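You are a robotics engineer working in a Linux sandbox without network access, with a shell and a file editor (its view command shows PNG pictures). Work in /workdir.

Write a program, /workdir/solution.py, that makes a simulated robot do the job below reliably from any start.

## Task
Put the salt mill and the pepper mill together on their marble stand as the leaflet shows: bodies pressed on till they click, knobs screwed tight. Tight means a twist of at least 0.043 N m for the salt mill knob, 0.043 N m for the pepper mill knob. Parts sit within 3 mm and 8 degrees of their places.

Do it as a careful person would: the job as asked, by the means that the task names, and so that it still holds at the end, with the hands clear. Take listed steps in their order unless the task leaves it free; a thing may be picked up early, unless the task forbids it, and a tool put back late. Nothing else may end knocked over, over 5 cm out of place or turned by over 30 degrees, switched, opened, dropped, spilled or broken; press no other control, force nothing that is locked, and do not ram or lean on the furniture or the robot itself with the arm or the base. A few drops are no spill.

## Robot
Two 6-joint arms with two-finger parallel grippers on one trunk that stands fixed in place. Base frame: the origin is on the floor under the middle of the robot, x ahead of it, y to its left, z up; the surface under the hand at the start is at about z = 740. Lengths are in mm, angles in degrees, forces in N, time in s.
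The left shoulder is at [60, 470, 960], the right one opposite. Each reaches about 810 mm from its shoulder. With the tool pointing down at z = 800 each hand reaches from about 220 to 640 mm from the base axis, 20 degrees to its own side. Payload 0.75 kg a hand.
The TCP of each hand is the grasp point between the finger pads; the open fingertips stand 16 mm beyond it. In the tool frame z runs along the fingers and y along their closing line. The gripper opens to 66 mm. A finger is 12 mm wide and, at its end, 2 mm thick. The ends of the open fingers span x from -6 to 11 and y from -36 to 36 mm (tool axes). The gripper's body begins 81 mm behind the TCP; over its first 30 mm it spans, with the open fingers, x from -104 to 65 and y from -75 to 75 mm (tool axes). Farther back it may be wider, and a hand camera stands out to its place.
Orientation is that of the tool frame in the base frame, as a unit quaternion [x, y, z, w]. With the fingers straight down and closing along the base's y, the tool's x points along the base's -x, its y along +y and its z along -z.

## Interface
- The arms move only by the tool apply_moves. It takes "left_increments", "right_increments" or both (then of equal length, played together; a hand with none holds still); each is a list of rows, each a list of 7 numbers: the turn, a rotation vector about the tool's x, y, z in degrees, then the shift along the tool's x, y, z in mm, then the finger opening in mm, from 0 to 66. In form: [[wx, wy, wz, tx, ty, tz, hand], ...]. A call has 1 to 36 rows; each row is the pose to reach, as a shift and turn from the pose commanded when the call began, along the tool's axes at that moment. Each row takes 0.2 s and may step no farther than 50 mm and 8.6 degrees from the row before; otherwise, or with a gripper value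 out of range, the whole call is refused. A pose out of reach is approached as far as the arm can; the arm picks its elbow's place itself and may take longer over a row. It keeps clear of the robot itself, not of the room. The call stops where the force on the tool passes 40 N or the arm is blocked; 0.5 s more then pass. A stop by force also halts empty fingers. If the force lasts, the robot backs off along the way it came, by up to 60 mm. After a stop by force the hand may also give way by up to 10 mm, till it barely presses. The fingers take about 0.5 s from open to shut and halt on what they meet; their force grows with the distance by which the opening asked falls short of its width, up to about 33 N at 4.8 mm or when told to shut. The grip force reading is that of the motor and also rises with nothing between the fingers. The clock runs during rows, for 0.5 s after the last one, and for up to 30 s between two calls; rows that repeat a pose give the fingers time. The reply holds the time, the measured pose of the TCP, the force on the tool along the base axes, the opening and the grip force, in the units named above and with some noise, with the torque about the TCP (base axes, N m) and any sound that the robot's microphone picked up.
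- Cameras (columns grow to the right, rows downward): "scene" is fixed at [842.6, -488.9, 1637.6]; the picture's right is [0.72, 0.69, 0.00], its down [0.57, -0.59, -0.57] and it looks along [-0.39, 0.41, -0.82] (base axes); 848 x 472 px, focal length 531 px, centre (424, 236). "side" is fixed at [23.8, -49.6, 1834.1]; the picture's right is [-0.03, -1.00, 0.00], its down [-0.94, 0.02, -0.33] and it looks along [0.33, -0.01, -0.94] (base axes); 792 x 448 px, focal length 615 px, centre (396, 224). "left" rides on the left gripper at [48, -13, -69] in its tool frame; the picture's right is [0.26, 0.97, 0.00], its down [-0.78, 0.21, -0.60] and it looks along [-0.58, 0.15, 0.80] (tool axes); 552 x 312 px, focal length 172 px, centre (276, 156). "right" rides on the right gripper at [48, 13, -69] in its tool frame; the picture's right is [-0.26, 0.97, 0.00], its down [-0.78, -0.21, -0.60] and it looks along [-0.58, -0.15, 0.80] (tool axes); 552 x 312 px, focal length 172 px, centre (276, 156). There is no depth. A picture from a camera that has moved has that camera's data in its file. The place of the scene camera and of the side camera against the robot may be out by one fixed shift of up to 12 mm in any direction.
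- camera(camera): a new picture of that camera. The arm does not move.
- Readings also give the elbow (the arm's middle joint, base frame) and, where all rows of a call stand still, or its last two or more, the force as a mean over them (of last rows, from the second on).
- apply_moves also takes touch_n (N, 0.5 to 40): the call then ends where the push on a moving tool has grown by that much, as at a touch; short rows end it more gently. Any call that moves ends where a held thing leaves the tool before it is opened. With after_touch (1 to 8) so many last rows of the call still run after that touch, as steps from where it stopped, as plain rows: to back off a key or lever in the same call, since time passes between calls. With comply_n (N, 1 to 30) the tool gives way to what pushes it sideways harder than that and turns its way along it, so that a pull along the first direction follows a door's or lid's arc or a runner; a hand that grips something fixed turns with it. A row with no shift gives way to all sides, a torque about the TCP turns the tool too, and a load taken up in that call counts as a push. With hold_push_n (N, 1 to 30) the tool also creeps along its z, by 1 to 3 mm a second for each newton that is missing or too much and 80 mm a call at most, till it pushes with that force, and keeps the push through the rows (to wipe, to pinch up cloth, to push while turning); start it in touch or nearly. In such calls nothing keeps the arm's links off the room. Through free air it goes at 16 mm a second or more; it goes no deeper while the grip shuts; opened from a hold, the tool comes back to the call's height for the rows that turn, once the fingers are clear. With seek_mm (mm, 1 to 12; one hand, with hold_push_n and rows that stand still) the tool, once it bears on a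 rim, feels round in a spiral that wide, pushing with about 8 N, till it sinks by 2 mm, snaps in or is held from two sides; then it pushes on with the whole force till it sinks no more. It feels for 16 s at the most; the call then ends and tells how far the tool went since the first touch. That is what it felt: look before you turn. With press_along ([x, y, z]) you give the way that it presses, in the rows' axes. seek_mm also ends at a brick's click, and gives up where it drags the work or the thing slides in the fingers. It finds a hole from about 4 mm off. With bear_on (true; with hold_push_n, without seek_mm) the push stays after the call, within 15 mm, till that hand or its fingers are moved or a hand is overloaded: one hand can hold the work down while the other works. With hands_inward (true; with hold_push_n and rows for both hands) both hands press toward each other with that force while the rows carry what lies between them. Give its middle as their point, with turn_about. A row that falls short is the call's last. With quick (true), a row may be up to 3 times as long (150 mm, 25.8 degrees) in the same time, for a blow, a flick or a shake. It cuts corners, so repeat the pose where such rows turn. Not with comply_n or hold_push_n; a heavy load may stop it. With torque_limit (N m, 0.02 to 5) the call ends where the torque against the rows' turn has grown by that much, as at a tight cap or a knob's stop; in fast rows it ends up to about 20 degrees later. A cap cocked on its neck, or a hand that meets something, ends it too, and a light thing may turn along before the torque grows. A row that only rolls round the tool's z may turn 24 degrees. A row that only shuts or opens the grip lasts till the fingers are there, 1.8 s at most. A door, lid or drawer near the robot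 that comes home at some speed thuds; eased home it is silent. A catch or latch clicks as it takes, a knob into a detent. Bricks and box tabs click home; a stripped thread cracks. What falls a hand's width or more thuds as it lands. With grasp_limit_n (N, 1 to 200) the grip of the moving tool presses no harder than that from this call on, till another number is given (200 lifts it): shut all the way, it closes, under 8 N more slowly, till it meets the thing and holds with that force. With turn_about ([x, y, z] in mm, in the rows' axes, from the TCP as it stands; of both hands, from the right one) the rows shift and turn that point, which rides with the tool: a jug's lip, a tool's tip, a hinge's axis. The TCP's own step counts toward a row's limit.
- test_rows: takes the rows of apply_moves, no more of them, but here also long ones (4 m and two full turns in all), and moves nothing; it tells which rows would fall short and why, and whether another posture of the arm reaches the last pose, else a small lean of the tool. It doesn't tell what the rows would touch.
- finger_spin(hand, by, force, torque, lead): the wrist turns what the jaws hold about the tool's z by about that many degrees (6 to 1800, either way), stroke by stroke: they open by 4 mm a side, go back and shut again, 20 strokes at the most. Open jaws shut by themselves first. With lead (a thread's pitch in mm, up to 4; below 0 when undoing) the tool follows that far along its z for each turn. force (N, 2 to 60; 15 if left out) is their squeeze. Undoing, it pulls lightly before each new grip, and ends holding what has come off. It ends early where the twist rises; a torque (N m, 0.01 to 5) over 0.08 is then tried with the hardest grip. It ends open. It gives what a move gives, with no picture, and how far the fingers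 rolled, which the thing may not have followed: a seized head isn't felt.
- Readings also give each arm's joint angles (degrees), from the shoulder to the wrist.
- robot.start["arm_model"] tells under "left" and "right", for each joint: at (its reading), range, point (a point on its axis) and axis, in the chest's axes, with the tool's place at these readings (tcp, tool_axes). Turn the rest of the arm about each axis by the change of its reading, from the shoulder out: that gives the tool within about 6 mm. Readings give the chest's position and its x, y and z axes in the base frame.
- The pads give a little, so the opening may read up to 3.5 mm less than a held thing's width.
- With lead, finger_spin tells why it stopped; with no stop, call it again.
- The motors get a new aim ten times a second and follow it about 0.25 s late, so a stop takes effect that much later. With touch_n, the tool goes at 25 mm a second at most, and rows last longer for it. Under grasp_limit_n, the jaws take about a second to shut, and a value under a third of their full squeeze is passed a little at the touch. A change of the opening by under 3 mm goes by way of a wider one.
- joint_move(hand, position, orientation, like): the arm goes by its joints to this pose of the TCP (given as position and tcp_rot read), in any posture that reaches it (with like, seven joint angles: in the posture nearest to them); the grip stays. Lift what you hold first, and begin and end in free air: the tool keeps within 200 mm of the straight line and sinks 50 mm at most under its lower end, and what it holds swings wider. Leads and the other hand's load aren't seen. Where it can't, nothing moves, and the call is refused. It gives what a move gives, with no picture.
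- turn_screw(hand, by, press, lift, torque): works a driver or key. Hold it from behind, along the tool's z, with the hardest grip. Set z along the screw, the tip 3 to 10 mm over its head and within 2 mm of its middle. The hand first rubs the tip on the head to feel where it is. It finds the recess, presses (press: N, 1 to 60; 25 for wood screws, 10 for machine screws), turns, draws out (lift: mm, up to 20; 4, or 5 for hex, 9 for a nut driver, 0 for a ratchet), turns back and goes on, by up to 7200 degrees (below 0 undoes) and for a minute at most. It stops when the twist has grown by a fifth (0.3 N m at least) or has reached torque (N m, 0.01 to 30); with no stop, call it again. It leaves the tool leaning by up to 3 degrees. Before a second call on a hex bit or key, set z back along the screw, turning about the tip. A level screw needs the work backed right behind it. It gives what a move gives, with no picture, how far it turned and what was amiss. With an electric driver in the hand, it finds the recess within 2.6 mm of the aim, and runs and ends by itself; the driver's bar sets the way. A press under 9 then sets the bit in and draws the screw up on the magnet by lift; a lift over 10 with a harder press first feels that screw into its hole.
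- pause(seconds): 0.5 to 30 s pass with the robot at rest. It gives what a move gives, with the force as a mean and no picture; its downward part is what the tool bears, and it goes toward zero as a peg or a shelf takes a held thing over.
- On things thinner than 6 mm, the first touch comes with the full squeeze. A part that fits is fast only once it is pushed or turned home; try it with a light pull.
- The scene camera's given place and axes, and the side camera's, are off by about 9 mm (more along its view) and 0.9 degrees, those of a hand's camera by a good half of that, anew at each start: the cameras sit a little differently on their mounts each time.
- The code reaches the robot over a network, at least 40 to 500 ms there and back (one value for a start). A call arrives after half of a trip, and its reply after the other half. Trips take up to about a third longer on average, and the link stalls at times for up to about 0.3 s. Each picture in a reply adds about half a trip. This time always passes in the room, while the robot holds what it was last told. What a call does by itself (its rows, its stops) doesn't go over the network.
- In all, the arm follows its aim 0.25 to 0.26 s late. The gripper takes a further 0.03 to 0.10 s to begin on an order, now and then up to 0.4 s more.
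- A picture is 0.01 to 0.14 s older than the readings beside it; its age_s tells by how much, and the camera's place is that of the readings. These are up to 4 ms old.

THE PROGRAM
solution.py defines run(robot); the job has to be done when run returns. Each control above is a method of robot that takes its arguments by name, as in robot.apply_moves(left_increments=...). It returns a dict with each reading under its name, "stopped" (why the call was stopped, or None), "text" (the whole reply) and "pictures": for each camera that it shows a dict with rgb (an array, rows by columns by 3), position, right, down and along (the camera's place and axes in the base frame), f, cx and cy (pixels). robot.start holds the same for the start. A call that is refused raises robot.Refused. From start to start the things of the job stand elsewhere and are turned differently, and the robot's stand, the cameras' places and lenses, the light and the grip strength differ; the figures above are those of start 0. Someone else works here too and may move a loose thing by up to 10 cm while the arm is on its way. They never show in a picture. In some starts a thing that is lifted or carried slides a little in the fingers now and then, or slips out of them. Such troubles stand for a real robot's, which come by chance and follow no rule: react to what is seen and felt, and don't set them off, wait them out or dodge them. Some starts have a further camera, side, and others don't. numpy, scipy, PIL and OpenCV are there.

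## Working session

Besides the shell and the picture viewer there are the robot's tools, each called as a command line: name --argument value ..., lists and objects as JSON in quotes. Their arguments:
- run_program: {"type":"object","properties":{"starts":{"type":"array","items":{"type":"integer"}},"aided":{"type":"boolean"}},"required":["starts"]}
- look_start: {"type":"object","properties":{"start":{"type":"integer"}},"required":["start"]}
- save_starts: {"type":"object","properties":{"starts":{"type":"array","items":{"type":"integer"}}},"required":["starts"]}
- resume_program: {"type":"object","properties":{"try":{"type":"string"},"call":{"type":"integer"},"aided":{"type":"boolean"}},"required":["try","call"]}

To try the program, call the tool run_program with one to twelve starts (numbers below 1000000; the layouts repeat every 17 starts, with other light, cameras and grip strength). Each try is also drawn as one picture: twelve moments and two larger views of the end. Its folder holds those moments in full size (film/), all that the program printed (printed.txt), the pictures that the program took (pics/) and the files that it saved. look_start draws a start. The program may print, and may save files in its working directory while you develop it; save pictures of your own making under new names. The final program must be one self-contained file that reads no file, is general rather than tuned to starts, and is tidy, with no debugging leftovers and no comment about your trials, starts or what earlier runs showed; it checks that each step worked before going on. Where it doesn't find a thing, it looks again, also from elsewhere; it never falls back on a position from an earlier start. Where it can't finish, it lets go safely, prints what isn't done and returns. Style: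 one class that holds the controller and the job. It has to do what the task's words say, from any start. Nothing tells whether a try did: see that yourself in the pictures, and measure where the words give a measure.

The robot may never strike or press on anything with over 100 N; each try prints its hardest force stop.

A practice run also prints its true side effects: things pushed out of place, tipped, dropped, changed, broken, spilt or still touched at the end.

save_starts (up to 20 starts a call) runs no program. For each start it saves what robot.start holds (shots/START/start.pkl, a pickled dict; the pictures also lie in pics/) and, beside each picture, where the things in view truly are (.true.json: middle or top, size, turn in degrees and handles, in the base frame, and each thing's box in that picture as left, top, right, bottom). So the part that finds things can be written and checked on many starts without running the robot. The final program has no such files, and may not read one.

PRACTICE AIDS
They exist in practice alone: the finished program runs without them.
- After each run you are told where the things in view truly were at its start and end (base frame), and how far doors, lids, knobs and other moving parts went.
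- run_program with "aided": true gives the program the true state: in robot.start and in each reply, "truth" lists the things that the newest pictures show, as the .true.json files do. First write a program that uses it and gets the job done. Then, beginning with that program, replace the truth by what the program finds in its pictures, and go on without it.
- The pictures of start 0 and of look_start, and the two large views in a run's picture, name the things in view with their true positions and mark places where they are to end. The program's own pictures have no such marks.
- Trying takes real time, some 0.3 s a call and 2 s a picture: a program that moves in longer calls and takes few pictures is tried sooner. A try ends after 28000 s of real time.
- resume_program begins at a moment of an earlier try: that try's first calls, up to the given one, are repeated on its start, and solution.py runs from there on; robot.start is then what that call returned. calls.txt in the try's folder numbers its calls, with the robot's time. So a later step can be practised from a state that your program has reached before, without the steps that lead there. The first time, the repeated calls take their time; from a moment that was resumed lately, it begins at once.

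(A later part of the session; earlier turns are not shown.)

View /workdir/v/all_side0.png

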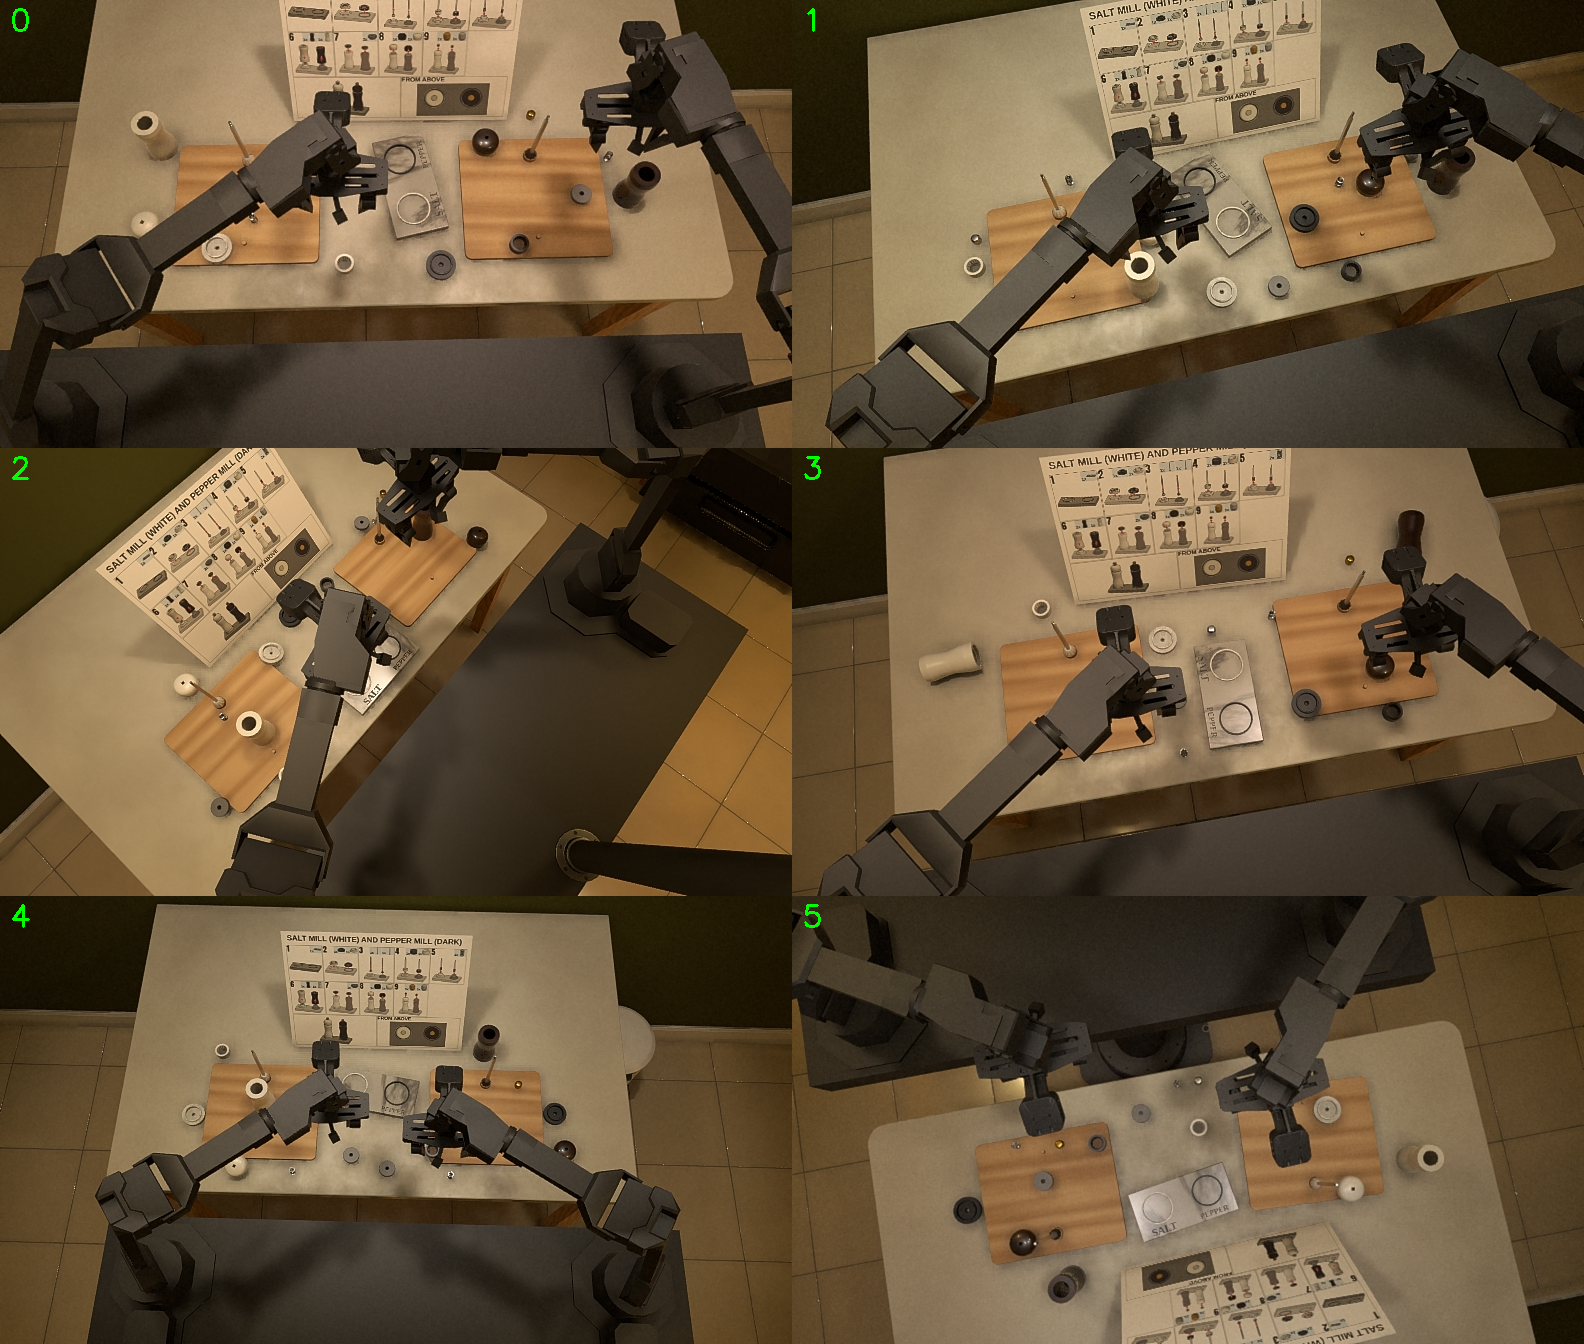

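View /workdir/v/all_side1.png

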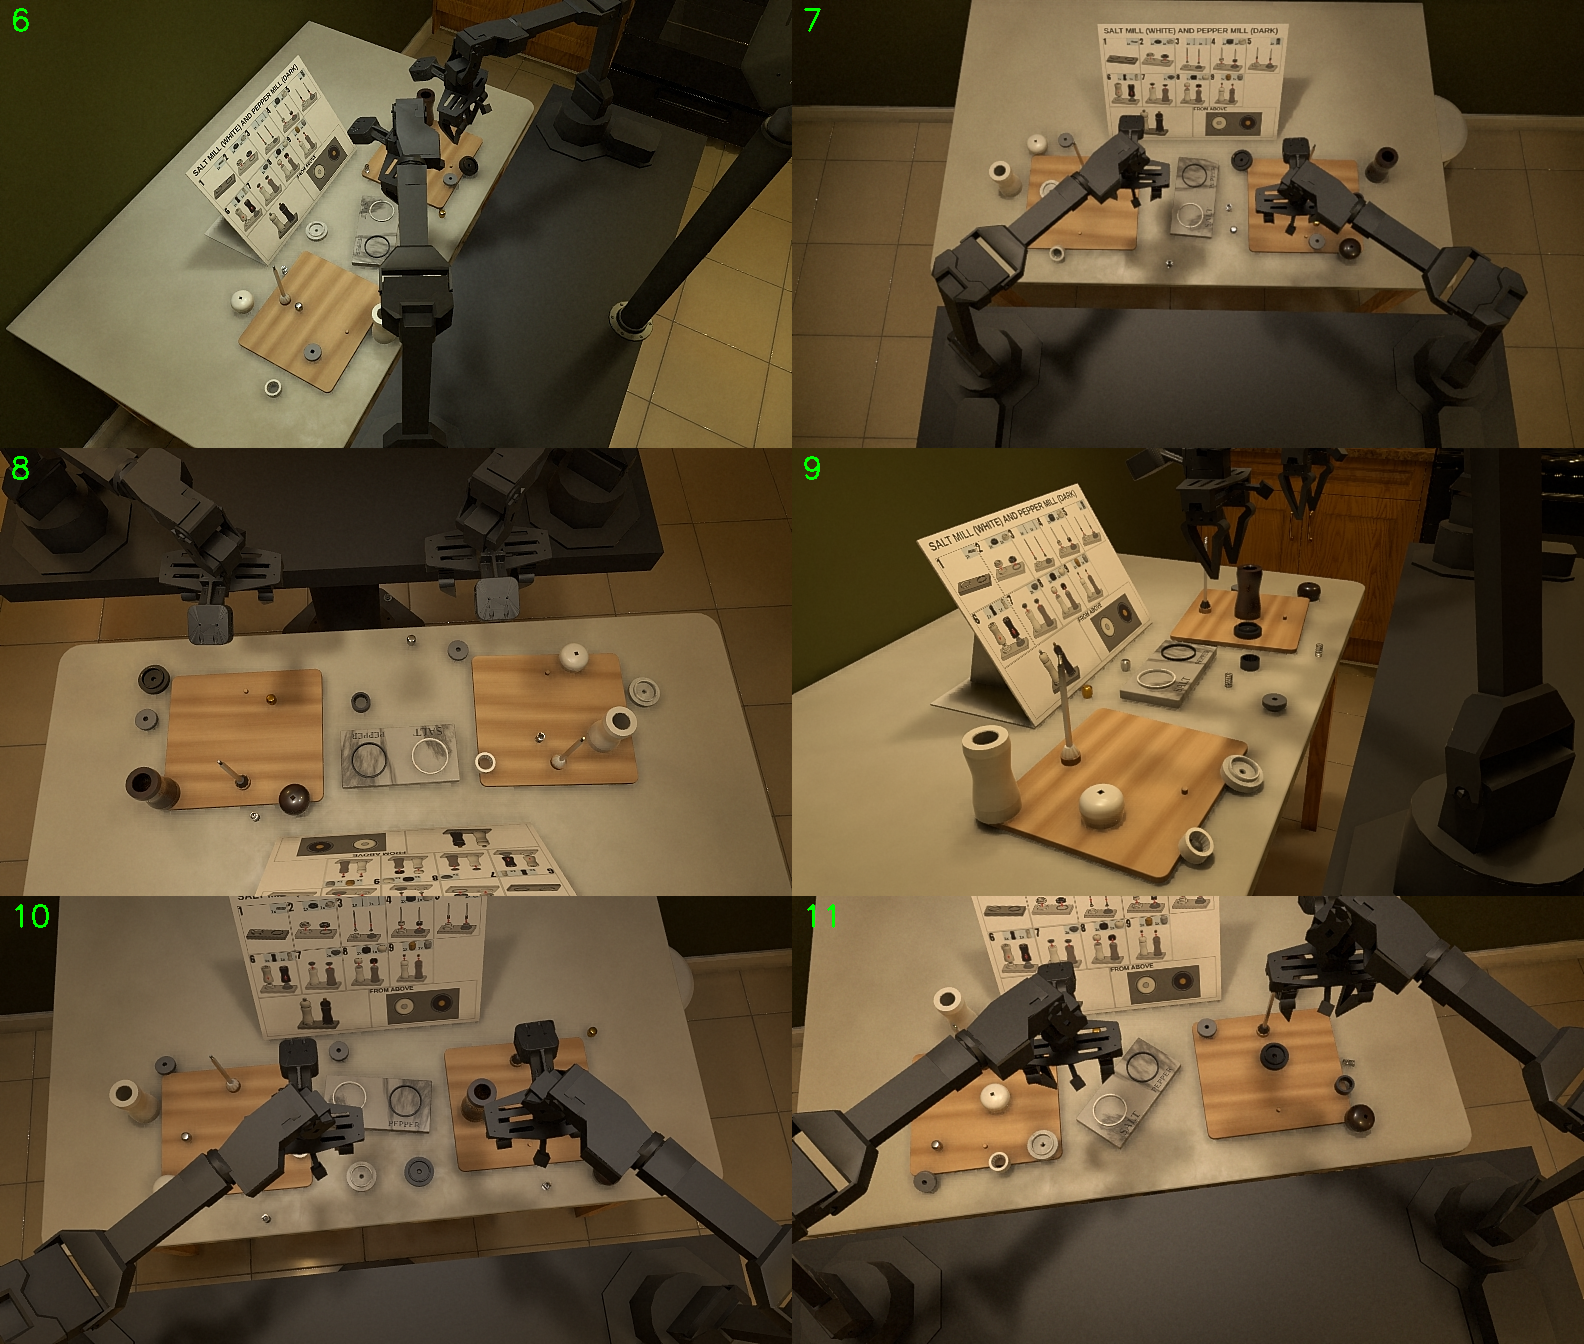

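View /workdir/v/all_side2.png

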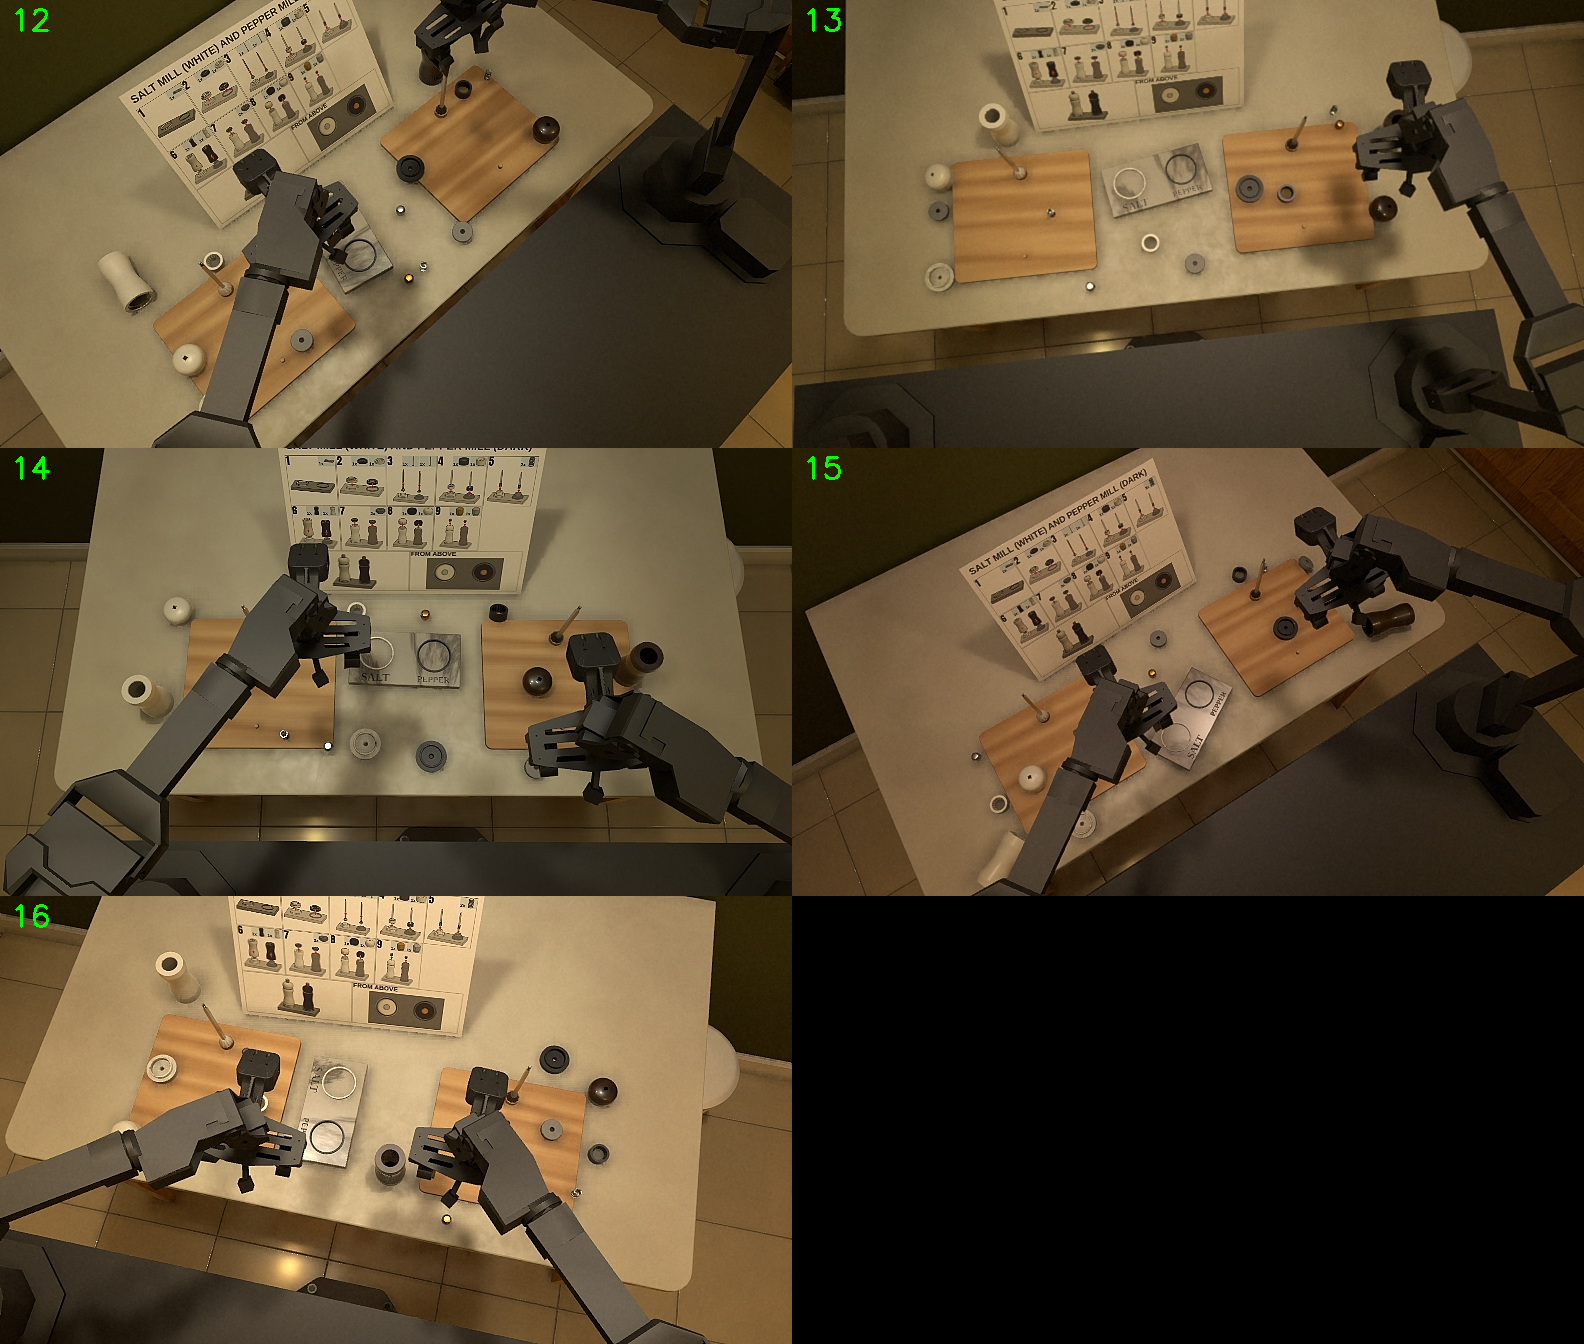

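```bash
cd /workdir; cat > tab.py <<'E'
import json,glob,collections,numpy as np
allt={}
for s in range(17):
    T={}
    for f in glob.glob(f'shots/{s}/pics/*.true.json'):
        for t in json.load(open(f))['things']:
            T[(t['name'],tuple(t['centre']))]=t
    allt[s]=T
by=collections.defaultdict(list)
keys=set()
for s,T in allt.items():
    for k,t in T.items():
        by[k[0]].append((s,t)); keys|=set(t)
print(keys)
for n,l in sorted(by.items()):
    print(n,len(l), l[0][1]['size'])
    print('   '+' '.join(f"{s}:({t['centre'][0]:.0f},{t['centre'][1]:.0f},{t['foot_top_z'][0]:.0f}"+(f" y{t['yaw']:.0f}" if 'stand' in n or 'shaft' in n or t['tilt'] else '')+(f" TILT{t['tilt']}" if t['tilt'] else '')+")" for s,t in l))
E
python3 tab.py
```

```text
{'size', 'foot_top_z', 'yaw', 'tilt', 'centre', 'box', 'name'}
marble mill stand 17 [200.0, 100.0, 23.0]
   0:(482,-81,740 y13) 1:(494,-21,740 y23) 2:(331,-54,740 y-89) 3:(404,-59,740 y179) 4:(506,54,740 y-100) 5:(522,44,740 y98) 6:(396,6,740 y113) 7:(470,51,740 y-5) 8:(504,104,740 y-90) 9:(507,41,740 y-88) 10:(477,-42,740 y-99) 11:(395,55,740 y-41) 12:(419,0,740 y168) 13:(494,-40,740 y-80) 14:(497,112,740 y-92) 15:(372,-37,740 y-60) 16:(496,56,740 y-179)
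mill bush 34 [38.0, 38.0, 16.0]
   0:(499,65,740) 0:(451,-399,752) 1:(309,-86,740) 1:(516,-409,734 y11 TILT37) 2:(377,372,738 y9 TILT11) 2:(603,-323,740) 3:(408,266,752) 3:(410,37,740) 4:(317,20,740) 4:(347,105,740) 5:(332,-7,740) 5:(430,-219,752) 6:(360,351,752) 6:(302,-215,752) 7:(617,377,740) 7:(357,-236,752) 8:(313,223,740) 8:(414,-337,740) 9:(319,80,740) 9:(516,-383,740) 10:(589,350,737 y-40 TILT11) 10:(588,22,740) 11:(272,428,732 y-55 TILT34) 11:(502,-105,752) 12:(316,178,752) 12:(276,-166,737 y95 TILT11) 13:(478,385,740) 13:(323,-97,740) 14:(567,302,752) 14:(302,-113,740) 15:(562,-72,740) 15:(544,-459,732 y150 TILT37) 16:(406,314,752) 16:(538,-340,752)
mill spring 34 [12.0, 12.0, 22.0]
   0:(417,208,752) 0:(533,-465,740) 1:(603,246,740) 1:(478,-252,752) 2:(504,239,752) 2:(583,-357,740 y-13 TILT90) 3:(308,41,740) 3:(544,-172,740) 4:(306,239,740) 4:(305,-127,740) 5:(286,75,740) 5:(350,-262,752) 6:(532,209,740) 6:(511,-144,752) 7:(301,108,740) 7:(443,-31,740) 8:(490,347,752) 8:(594,-142,740) 9:(406,39,740) 9:(289,-127,740) 10:(283,173,740) 10:(294,-332,740) 11:(416,456,752) 11:(402,-366,740 y-15 TILT90) 12:(276,-68,740) 12:(482,-440,752) 13:(448,166,752) 13:(602,-408,740) 14:(355,321,752) 14:(314,-184,740) 15:(355,146,752) 15:(586,-373,740) 16:(399,168,752) 16:(434,-397,752)
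pepper burr ring 17 [34.0, 34.0, 18.0]
   0:(357,-275,752) 1:(308,-221,740) 2:(553,-140,740) 3:(317,-352,740) 4:(361,-84,752) 5:(376,-102,752) 6:(575,-287,740) 7:(463,-336,752) 8:(403,41,740) 9:(392,-38,740) 10:(596,-379,738 y92 TILT90) 11:(352,-342,752) 12:(491,-379,752) 13:(438,-287,752) 14:(585,-60,736 y41 TILT31) 15:(602,-315,740) 16:(515,-431,740)
pepper mill body 17 [54.0, 54.0, 100.0]
   0:(456,-493,740) 1:(444,-451,740) 2:(472,-399,752) 3:(651,-472,730 y69 TILT91) 4:(627,-212,740) 5:(630,-200,740) 6:(460,-379,752) 7:(543,-395,740) 8:(548,-295,752) 9:(455,-237,752) 10:(450,-222,752) 11:(578,-276,740) 12:(570,-368,740) 13:(532,-499,740) 14:(473,-287,752) 15:(327,-523,732 y-14 TILT91) 16:(411,-73,740)
pepper mill foot 17 [54.0, 54.0, 18.0]
   0:(325,-133,740) 1:(423,-167,752) 2:(565,-27,740) 3:(358,-197,752) 4:(465,-379,740) 5:(458,-381,740) 6:(279,-284,739 y-177 TILT27) 7:(567,-63,737 y56 TILT18) 8:(337,-332,740) 9:(428,-147,752) 10:(342,-106,740) 11:(428,-224,752) 12:(433,-181,752) 13:(456,-218,752) 14:(321,67,740) 15:(432,-322,752) 16:(681,-331,740)
pepper mill shaft 17 [23.0, 23.0, 155.0]
   0:(536,-313,754 y-90) 1:(536,-263,754 y-90) 2:(536,-313,754 y-90) 3:(536,-313,754 y-90) 4:(536,-213,754 y-90) 5:(536,-213,754 y-90) 6:(486,-263,754 y-90) 7:(536,-213,754 y-90) 8:(536,-163,754 y-90) 9:(542,-225,754 y-84) 10:(536,-313,754 y-90) 11:(486,-213,754 y-90) 12:(486,-313,754 y-90) 13:(536,-313,754 y-90) 14:(536,-163,754 y-90) 15:(536,-313,754 y-90) 16:(586,-263,754 y-90)
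pepper mill top 17 [52.0, 52.0, 34.0]
   0:(561,-228,752) 1:(463,-307,752) 2:(355,-469,736 y-42 TILT17) 3:(403,-346,752) 4:(369,-394,740) 5:(540,-276,752) 6:(367,-446,740) 7:(339,-311,752) 8:(572,-74,752) 9:(364,-410,740) 10:(308,-445,740) 11:(284,-357,739 y59 TILT18) 12:(315,-430,752) 13:(388,-469,737 y26 TILT17) 14:(451,-121,752) 15:(455,-404,752) 16:(632,-424,740)
salt burr ring 17 [34.0, 34.0, 18.0]
   0:(330,41,740) 1:(466,438,740) 2:(317,240,740) 3:(635,269,740) 4:(607,437,740) 5:(382,102,740) 6:(393,453,740) 7:(323,372,737 y113 TILT30) 8:(528,248,752) 9:(322,418,737 y73 TILT29) 10:(401,104,752) 11:(286,296,752) 12:(536,206,740) 13:(371,-17,740) 14:(588,202,740) 15:(422,378,740) 16:(478,182,752)
salt mill body 17 [54.0, 54.0, 100.0]
   0:(575,394,740) 1:(366,147,752) 2:(418,211,752) 3:(550,446,729 y8 TILT91) 4:(469,318,752) 5:(524,509,740) 6:(252,230,740) 7:(493,503,740) 8:(493,458,752) 9:(562,440,752) 10:(510,391,740) 11:(580,359,740) 12:(606,342,738 y178 TILT91) 13:(625,248,740) 14:(416,554,740) 15:(318,411,728 y27 TILT91) 16:(680,388,740)
salt mill foot 17 [54.0, 54.0, 18.0]
   0:(362,270,752) 1:(322,15,740) 2:(531,69,737 y-118 TILT16) 3:(531,45,740) 4:(439,487,740) 5:(395,361,752) 6:(528,77,740) 7:(476,399,752) 8:(412,550,740) 9:(312,276,739 y-178 TILT18) 10:(343,-1,740) 11:(309,219,752) 12:(326,351,752) 13:(350,387,740) 14:(342,182,740) 15:(303,257,740) 16:(509,375,752)
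salt mill knob 17 [17.0, 17.0, 19.0]
   0:(474,193,752) 1:(520,431,740) 2:(305,176,740) 3:(534,-51,740) 4:(590,207,740) 5:(288,119,740) 6:(446,275,752) 7:(387,-42,740) 8:(287,139,740) 9:(589,48,740) 10:(443,309,752) 11:(332,406,752) 12:(384,-111,740) 13:(301,104,740) 14:(335,245,752) 15:(534,378,740) 16:(571,231,752)
salt mill shaft 17 [23.0, 23.0, 155.0]
   0:(536,223,754 y-90) 1:(536,273,754 y-90) 2:(536,223,754 y-90) 3:(536,223,754 y-90) 4:(536,323,754 y-90) 5:(535,310,754 y-93) 6:(486,273,754 y-90) 7:(536,323,754 y-90) 8:(532,375,754 y-92) 9:(531,327,754 y-93) 10:(536,223,754 y-90) 11:(486,323,754 y-90) 12:(478,220,754 y-91) 13:(536,223,754 y-90) 14:(536,373,754 y-90) 15:(536,223,754 y-90) 16:(585,276,754 y-89)
salt mill top 17 [52.0, 52.0, 34.0]
   0:(410,405,740) 1:(462,115,739 y-4 TILT16) 2:(621,242,740) 3:(322,380,740) 4:(312,368,737 y-116 TILT17) 5:(557,372,752) 6:(569,323,740) 7:(602,446,740) 8:(345,428,752) 9:(441,407,752) 10:(349,340,752) 11:(408,299,752) 12:(417,338,752) 13:(544,380,737 y-17 TILT17) 14:(587,532,740) 15:(429,298,752) 16:(374,397,738 y-122 TILT21)
```

look_start --start 9

```text
time_s: 0.0
left_position: [379.0, 174.2, 998.8]
left_tcp_rot: [0.001, 1.0, 0.005, -0.006]
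left_wrist_force: [0.1, 0.5, 0.0]
left_moment: [-0.02, 0.01, 0.05]
left_grip_width: 66.1
left_finger_force: 0.1
left_joint angles: [42.8, 16.0, 0.0, 80.4, 0.1, 84.5, 42.6]
left_elbow: [163.1, 374.9, 1232.0]
right_position: [335.3, -108.0, 1009.3]
right_tcp_rot: [-0.002, 1.0, -0.007, -0.005]
right_wrist_force: [-0.1, -0.2, 0.1]
right_moment: [-0.02, 0.0, -0.04]
right_grip_width: 66.1
right_finger_force: 0.0
right_joint angles: [52.8, 19.9, 0.0, 72.5, 0.0, 88.6, 52.5]
right_elbow: [155.9, -344.0, 1222.1]
chest position: [-0.0, -0.1, 959.8]
chest axes: [[1.0, 0.0, 0.0], [0.0, 1.0, 0.0], [0.0, 0.0, 1.0]]
pictures: runs/002_start9/pics/000_scene.png, runs/002_start9/pics/000_right.png, runs/002_start9/pics/000_left.png, runs/002_start9/pics/000_side.png
```

```bash
cd /workdir; cat > leaf.py <<'E'
import pickle,cv2,numpy as np
# rectify the leaflet from several pictures
def get(s,c): return pickle.load(open(f'shots/{s}/start.pkl','rb'))['pictures'][c]['rgb'][:,:,::-1]
im=get(14,'side')[0:160,270:560]
a=cv2.resize(im,None,fx=6,fy=6,interpolation=cv2.INTER_LANCZOS4)
cv2.imwrite('v/leaf14.png',a)
im=get(3,'side')[0:160,240:530]
a=cv2.resize(im,None,fx=6,fy=6,interpolation=cv2.INTER_LANCZOS4)
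cv2.imwrite('v/leaf3.png',a)
im=get(9,'side')
cv2.imwrite('v/s9.png',cv2.resize(im[20:448,100:620],None,fx=3.3,fy=3.3,interpolation=cv2.INTER_LANCZOS4))
E
python3 leaf.py
```

```text
(no output)
```

View /workdir/v/leaf14.png

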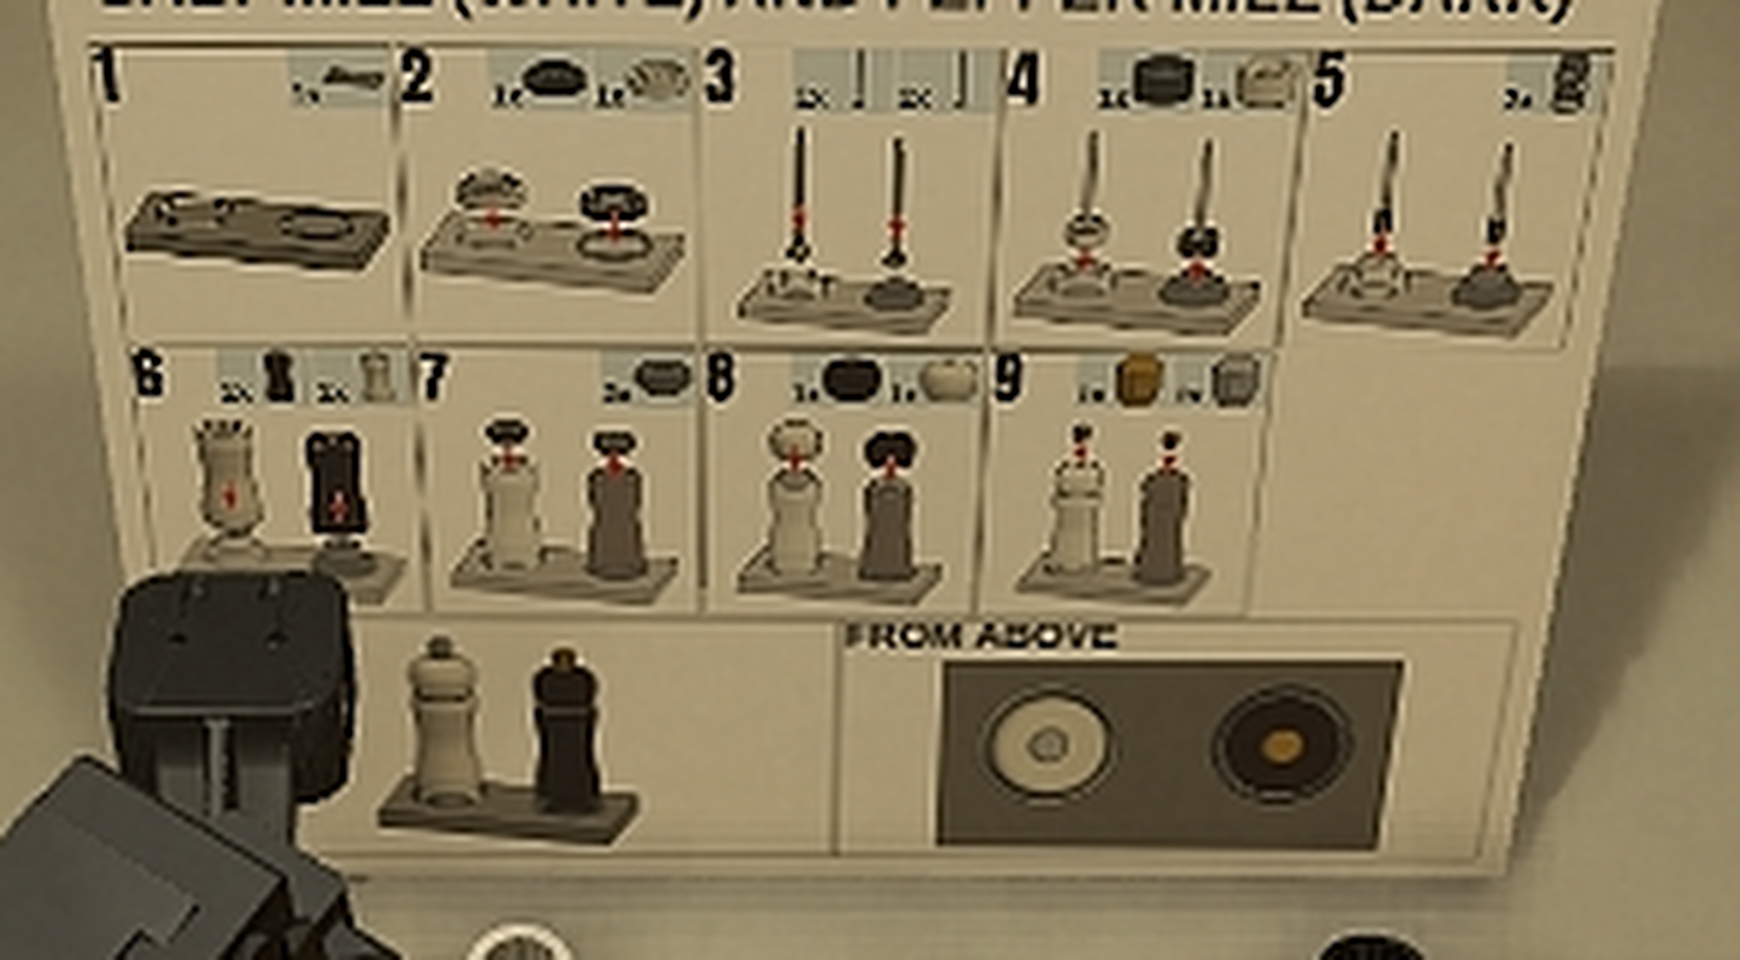

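View /workdir/v/s9.png

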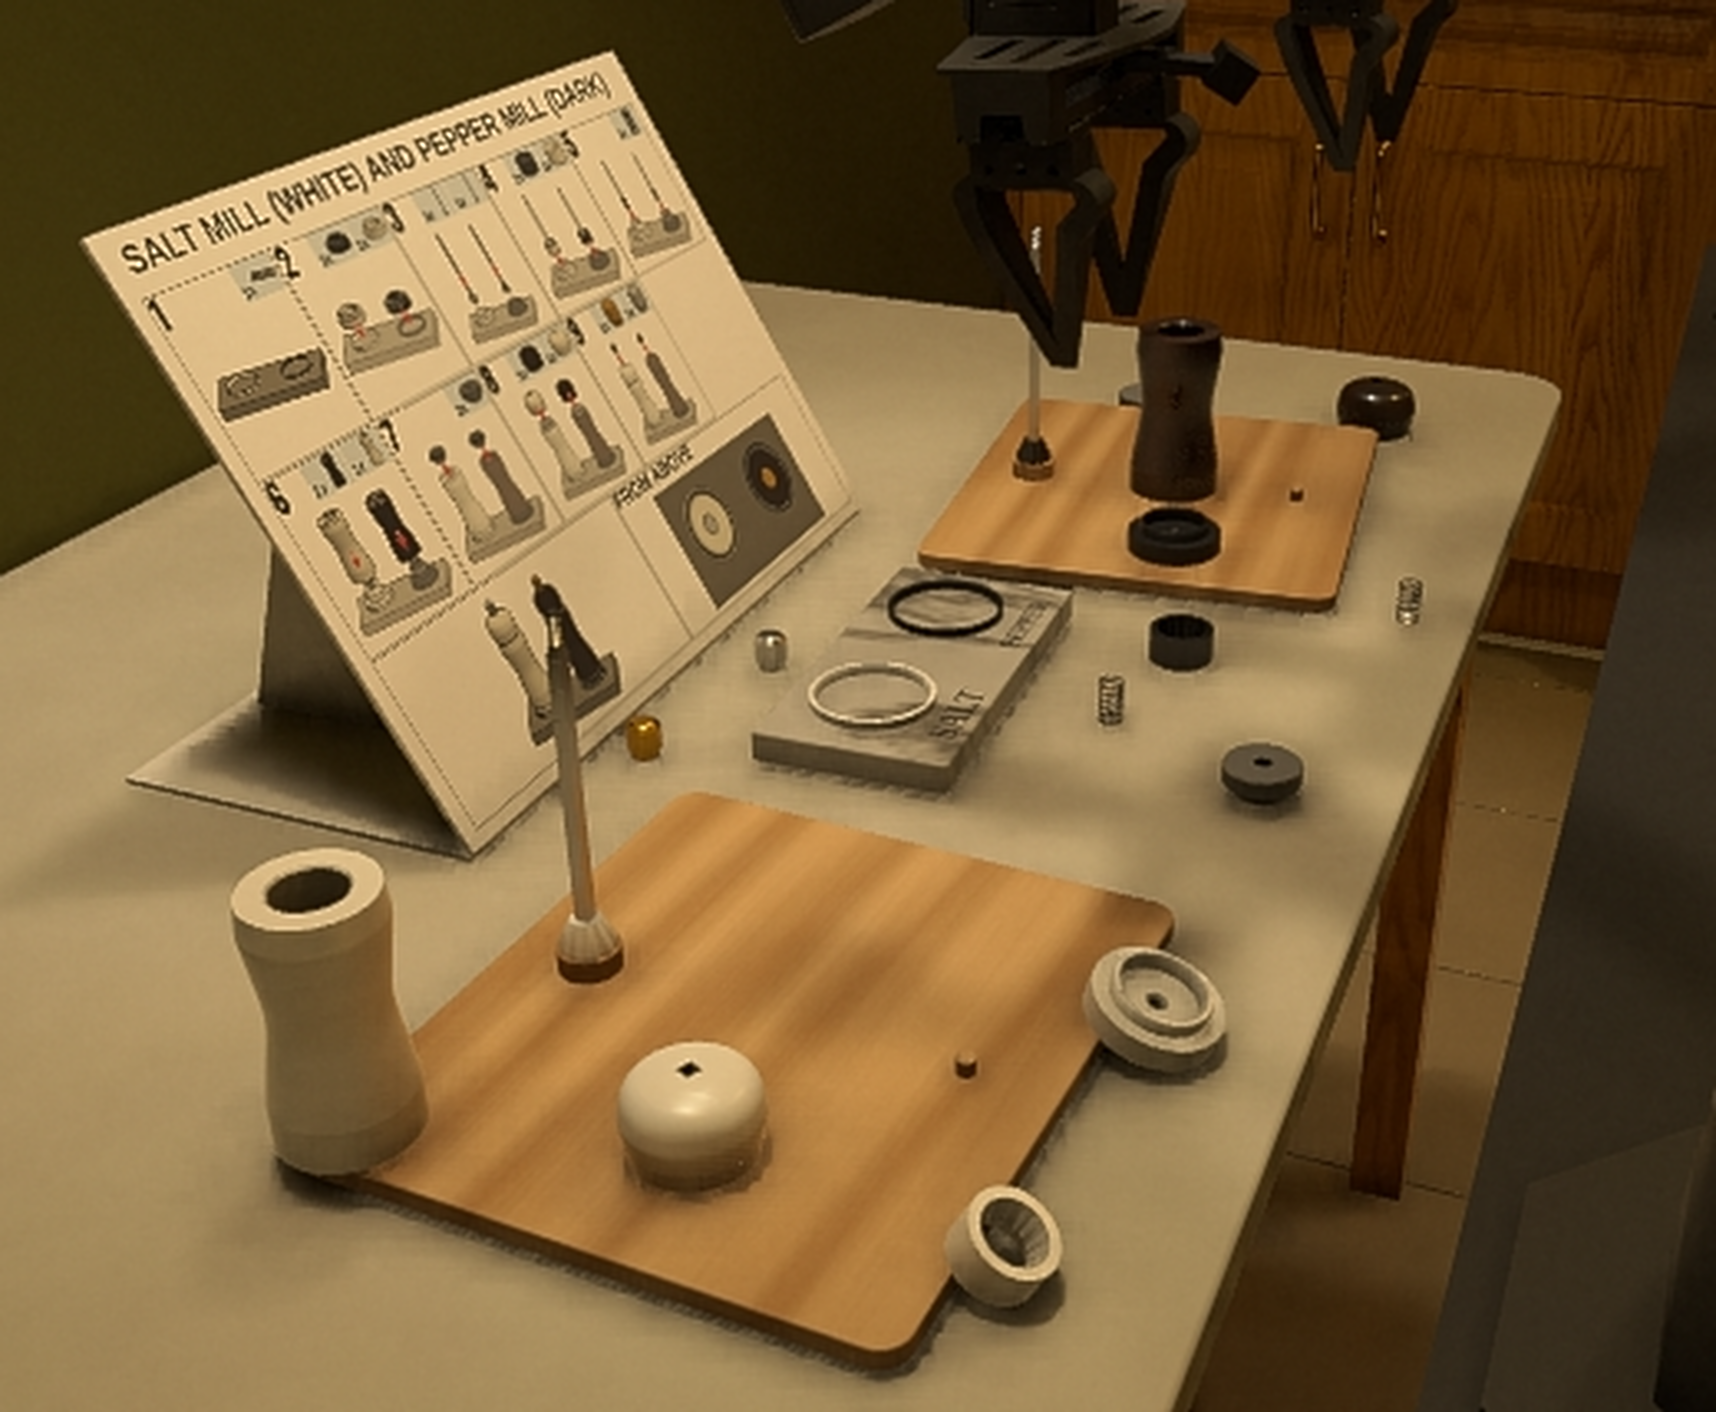

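```bash
cd /workdir; cat > solution.py <<'E'
import os, sys, time, pickle
import numpy as np
from scipy.spatial.transform import Rotation as Rot
def run(robot):
    print(os.getcwd(), os.listdir('.'), __file__, os.path.exists('/workdir/tab.py'))
    print([a for a in dir(robot) if not a.startswith('_')])
    print(robot.start.keys())
    print(robot.start.get('truth'))
    t=time.time()
    r=robot.apply_moves(left_increments=[[0,0,0,0,0,10*(i+1),66] for i in range(4)])
    print('real',time.time()-t); t=time.time()
    print(r['text']); print(r.keys(), r['pictures'].keys())
    r=robot.pause(seconds=0.5)
    print('real',time.time()-t); t=time.time()
    print(r['text']); print(r.keys(), r['pictures'].keys())
    r=robot.camera(camera='left')
    print('real',time.time()-t); t=time.time()
    print(r['text']); print(r.keys(), r['pictures'].keys())
    print(r.get('truth'))
    r=robot.camera(camera='scene')
    print('real',time.time()-t); t=time.time()
    r=robot.test_rows(left_increments=[[0,0,0,-400,0,0,66]])
    print('real',time.time()-t); t=time.time()
    print(r)
    for i in range(6):
        r=robot.apply_moves(left_increments=[[0,0,0,1,0,0,66]])
        print(r['left_position'],r['left_tcp_rot'],r['left_joint angles'],r['time_s'],time.time()-t); t=time.time()
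    for i in range(6):
        r=robot.apply_moves(left_increments=[[0,0,0,-1,0,0,66]])
        print(r['left_position'],r['left_tcp_rot'],r['left_joint angles'],r['time_s'],time.time()-t); t=time.time()
E
```

```text
(no output)
```

run_program --starts '[0]' --aided true

```text
start 0: the program ran to its end; ended at 12 s after 17 calls; force stops 0; side effects: none; picture: runs/003_start0/film.png
truly, at the start (base frame, mm): marble mill stand middle [482.0, -81.0, 751.0], turned 13.0 degrees; salt mill foot middle [362.0, 270.0, 761.0], turned 146.0 degrees; salt mill shaft middle [536.0, 223.0, 831.0], turned -90.0 degrees; salt burr ring middle [330.0, 41.0, 749.0], turned 53.0 degrees; mill spring middle [417.0, 208.0, 763.0], turned -153.0 degrees; mill bush middle [499.0, 65.0, 748.0], turned -45.0 degrees; salt mill top middle [410.0, 405.0, 757.0], turned -112.0 degrees; pepper mill foot middle [325.0, -133.0, 749.0], turned -13.0 degrees; pepper mill shaft middle [536.0, -313.0, 831.0], turned -90.0 degrees; pepper burr ring middle [357.0, -275.0, 761.0], turned 36.0 degrees; mill spring middle [533.0, -465.0, 751.0], turned -47.0 degrees; mill bush middle [451.0, -399.0, 760.0], turned 152.0 degrees; pepper mill top middle [561.0, -228.0, 769.0], turned -18.0 degrees; salt mill body middle [575.0, 394.0, 790.0], turned -20.0 degrees; salt mill knob middle [474.0, 193.0, 762.0], turned 158.0 degrees; pepper mill body middle [456.0, -493.0, 790.0], turned -56.0 degrees
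truly, at the end (base frame, mm): marble mill stand middle [482.0, -81.0, 751.0], turned 13.0 degrees; salt mill foot middle [362.0, 270.0, 761.0], turned 146.0 degrees; salt mill shaft middle [536.0, 223.0, 831.0], turned -90.0 degrees; salt burr ring middle [330.0, 41.0, 749.0], turned 53.0 degrees; mill spring middle [417.0, 208.0, 763.0], turned -153.0 degrees; mill bush middle [499.0, 65.0, 748.0], turned -45.0 degrees; salt mill top middle [410.0, 405.0, 757.0], turned -112.0 degrees; pepper mill foot middle [325.0, -133.0, 749.0], turned -13.0 degrees; pepper mill shaft middle [536.0, -313.0, 831.0], turned -90.0 degrees; pepper burr ring middle [357.0, -275.0, 761.0], turned 36.0 degrees; mill spring middle [533.0, -465.0, 751.0], turned -47.0 degrees; mill bush middle [451.0, -399.0, 760.0], turned 152.0 degrees; pepper mill top middle [561.0, -228.0, 769.0], turned -18.0 degrees; salt mill body middle [575.0, 394.0, 790.0], turned -20.0 degrees; salt mill knob middle [474.0, 193.0, 762.0], turned 158.0 degrees; pepper mill body middle [456.0, -493.0, 790.0], turned -56.0 degrees
.0, 831.0], 'size': [23.0, 23.0, 155.0], 'yaw': -90.0, 'tilt': 0, 'foot_top_z': [754.0, 909.0]}, {'name': 'pepper burr ring', 'centre': [357.0, -275.0, 761.0], 'size': [34.0, 34.0, 18.0], 'yaw': 36.0, 'tilt': 0, 'foot_top_z': [752.0, 770.0]}, {'name': 'mill spring', 'centre': [533.0, -465.0, 751.0], 'size': [12.0, 12.0, 22.0], 'yaw': -47.0, 'tilt': 0, 'foot_top_z': [740.0, 762.0]}, {'name': 'mill bush', 'centre': [451.0, -399.0, 760.0], 'size': [38.0, 38.0, 16.0], 'yaw': 152.0, 'tilt': 0, 'foot_top_z': [752.0, 768.0]}, {'name': 'pepper mill top', 'centre': [561.0, -228.0, 769.0], 'size': [52.0, 52.0, 34.0], 'yaw': -18.0, 'tilt': 0, 'foot_top_z': [752.0, 786.0]}, {'name': 'salt mill body',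 'centre': [575.0, 394.0, 790.0], 'size': [54.0, 54.0, 100.0], 'yaw': -20.0, 'tilt': 0, 'foot_top_z': [740.0, 840.0]}, {'name': 'salt mill knob', 'centre': [474.0, 193.0, 762.0], 'size': [17.0, 17.0, 19.0], 'yaw': 158.0, 'tilt': 0, 'foot_top_z': [752.0, 771.0]}, {'name': 'pepper mill body', 'centre': [456.0, -493.0, 790.0], 'size': [54.0, 54.0, 100.0], 'yaw': -56.0, 'tilt': 0, 'foot_top_z': [740.0, 840.0]}], 'pictures': {}}
[350.4, 34.5, 949.6] [0.003, 1.0, 0.011, -0.006] [56.3, 37.3, 0.0, 55.3, -0.1, 89.0, 56.0] 3.7 0.3649327754974365
[350.0, 35.3, 947.5] [0.003, 1.0, 0.013, -0.007] [56.4, 37.3, 0.0, 55.7, -0.1, 88.8, 56.0] 4.5 0.3630640506744385
[349.1, 34.8, 947.5] [0.004, 1.0, 0.013, -0.007] [56.5, 37.2, 0.0, 55.8, -0.1, 88.7, 56.0] 5.3 0.3119940757751465
[348.1, 34.2, 947.5] [0.004, 1.0, 0.013, -0.007] [56.6, 37.2, 0.0, 55.8, -0.1, 88.7, 56.1] 6.1 0.3322737216949463
[347.3, 34.9, 945.0] [0.004, 1.0, 0.015, -0.009] [56.6, 37.2, 0.0, 56.3, -0.1, 88.5, 56.2] 6.8 0.3027024269104004
[346.7, 35.9, 944.5] [0.004, 1.0, 0.015, -0.009] [56.6, 36.9, 0.0, 56.8, -0.1, 88.2, 56.2] 7.7 0.31107664108276367
[346.6, 35.9, 944.6] [0.004, 1.0, 0.015, -0.009] [56.6, 36.9, 0.0, 56.9, -0.1, 88.2, 56.2] 8.4 0.32401585578918457
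[346.6, 35.9, 944.8] [0.004, 1.0, 0.015, -0.009] [56.6, 36.9, 0.0, 56.9, -0.1, 88.2, 56.2] 9.2 0.5248372554779053
[347.0, 35.1, 947.1] [0.003, 1.0, 0.013, -0.007] [56.6, 36.9, 0.0, 56.5, -0.1, 88.4, 56.2] 10.0 0.3212761878967285
[347.0, 35.0, 947.4] [0.003, 1.0, 0.013, -0.007] [56.6, 36.9, 0.0, 56.5, -0.1, 88.4, 56.2] 10.8 0.3477005958557129
[347.1, 35.0, 947.6] [0.004, 1.0, 0.012, -0.007] [56.6, 36.8, 0.0, 56.4, -0.1, 88.4, 56.2] 11.6 0.30669355392456055
[348.1, 35.0, 948.5] [0.003, 1.0, 0.011, -0.006] [56.5, 36.8, 0.0, 56.3, -0.1, 88.4, 56.2] 12.4 0.3307497501373291
```

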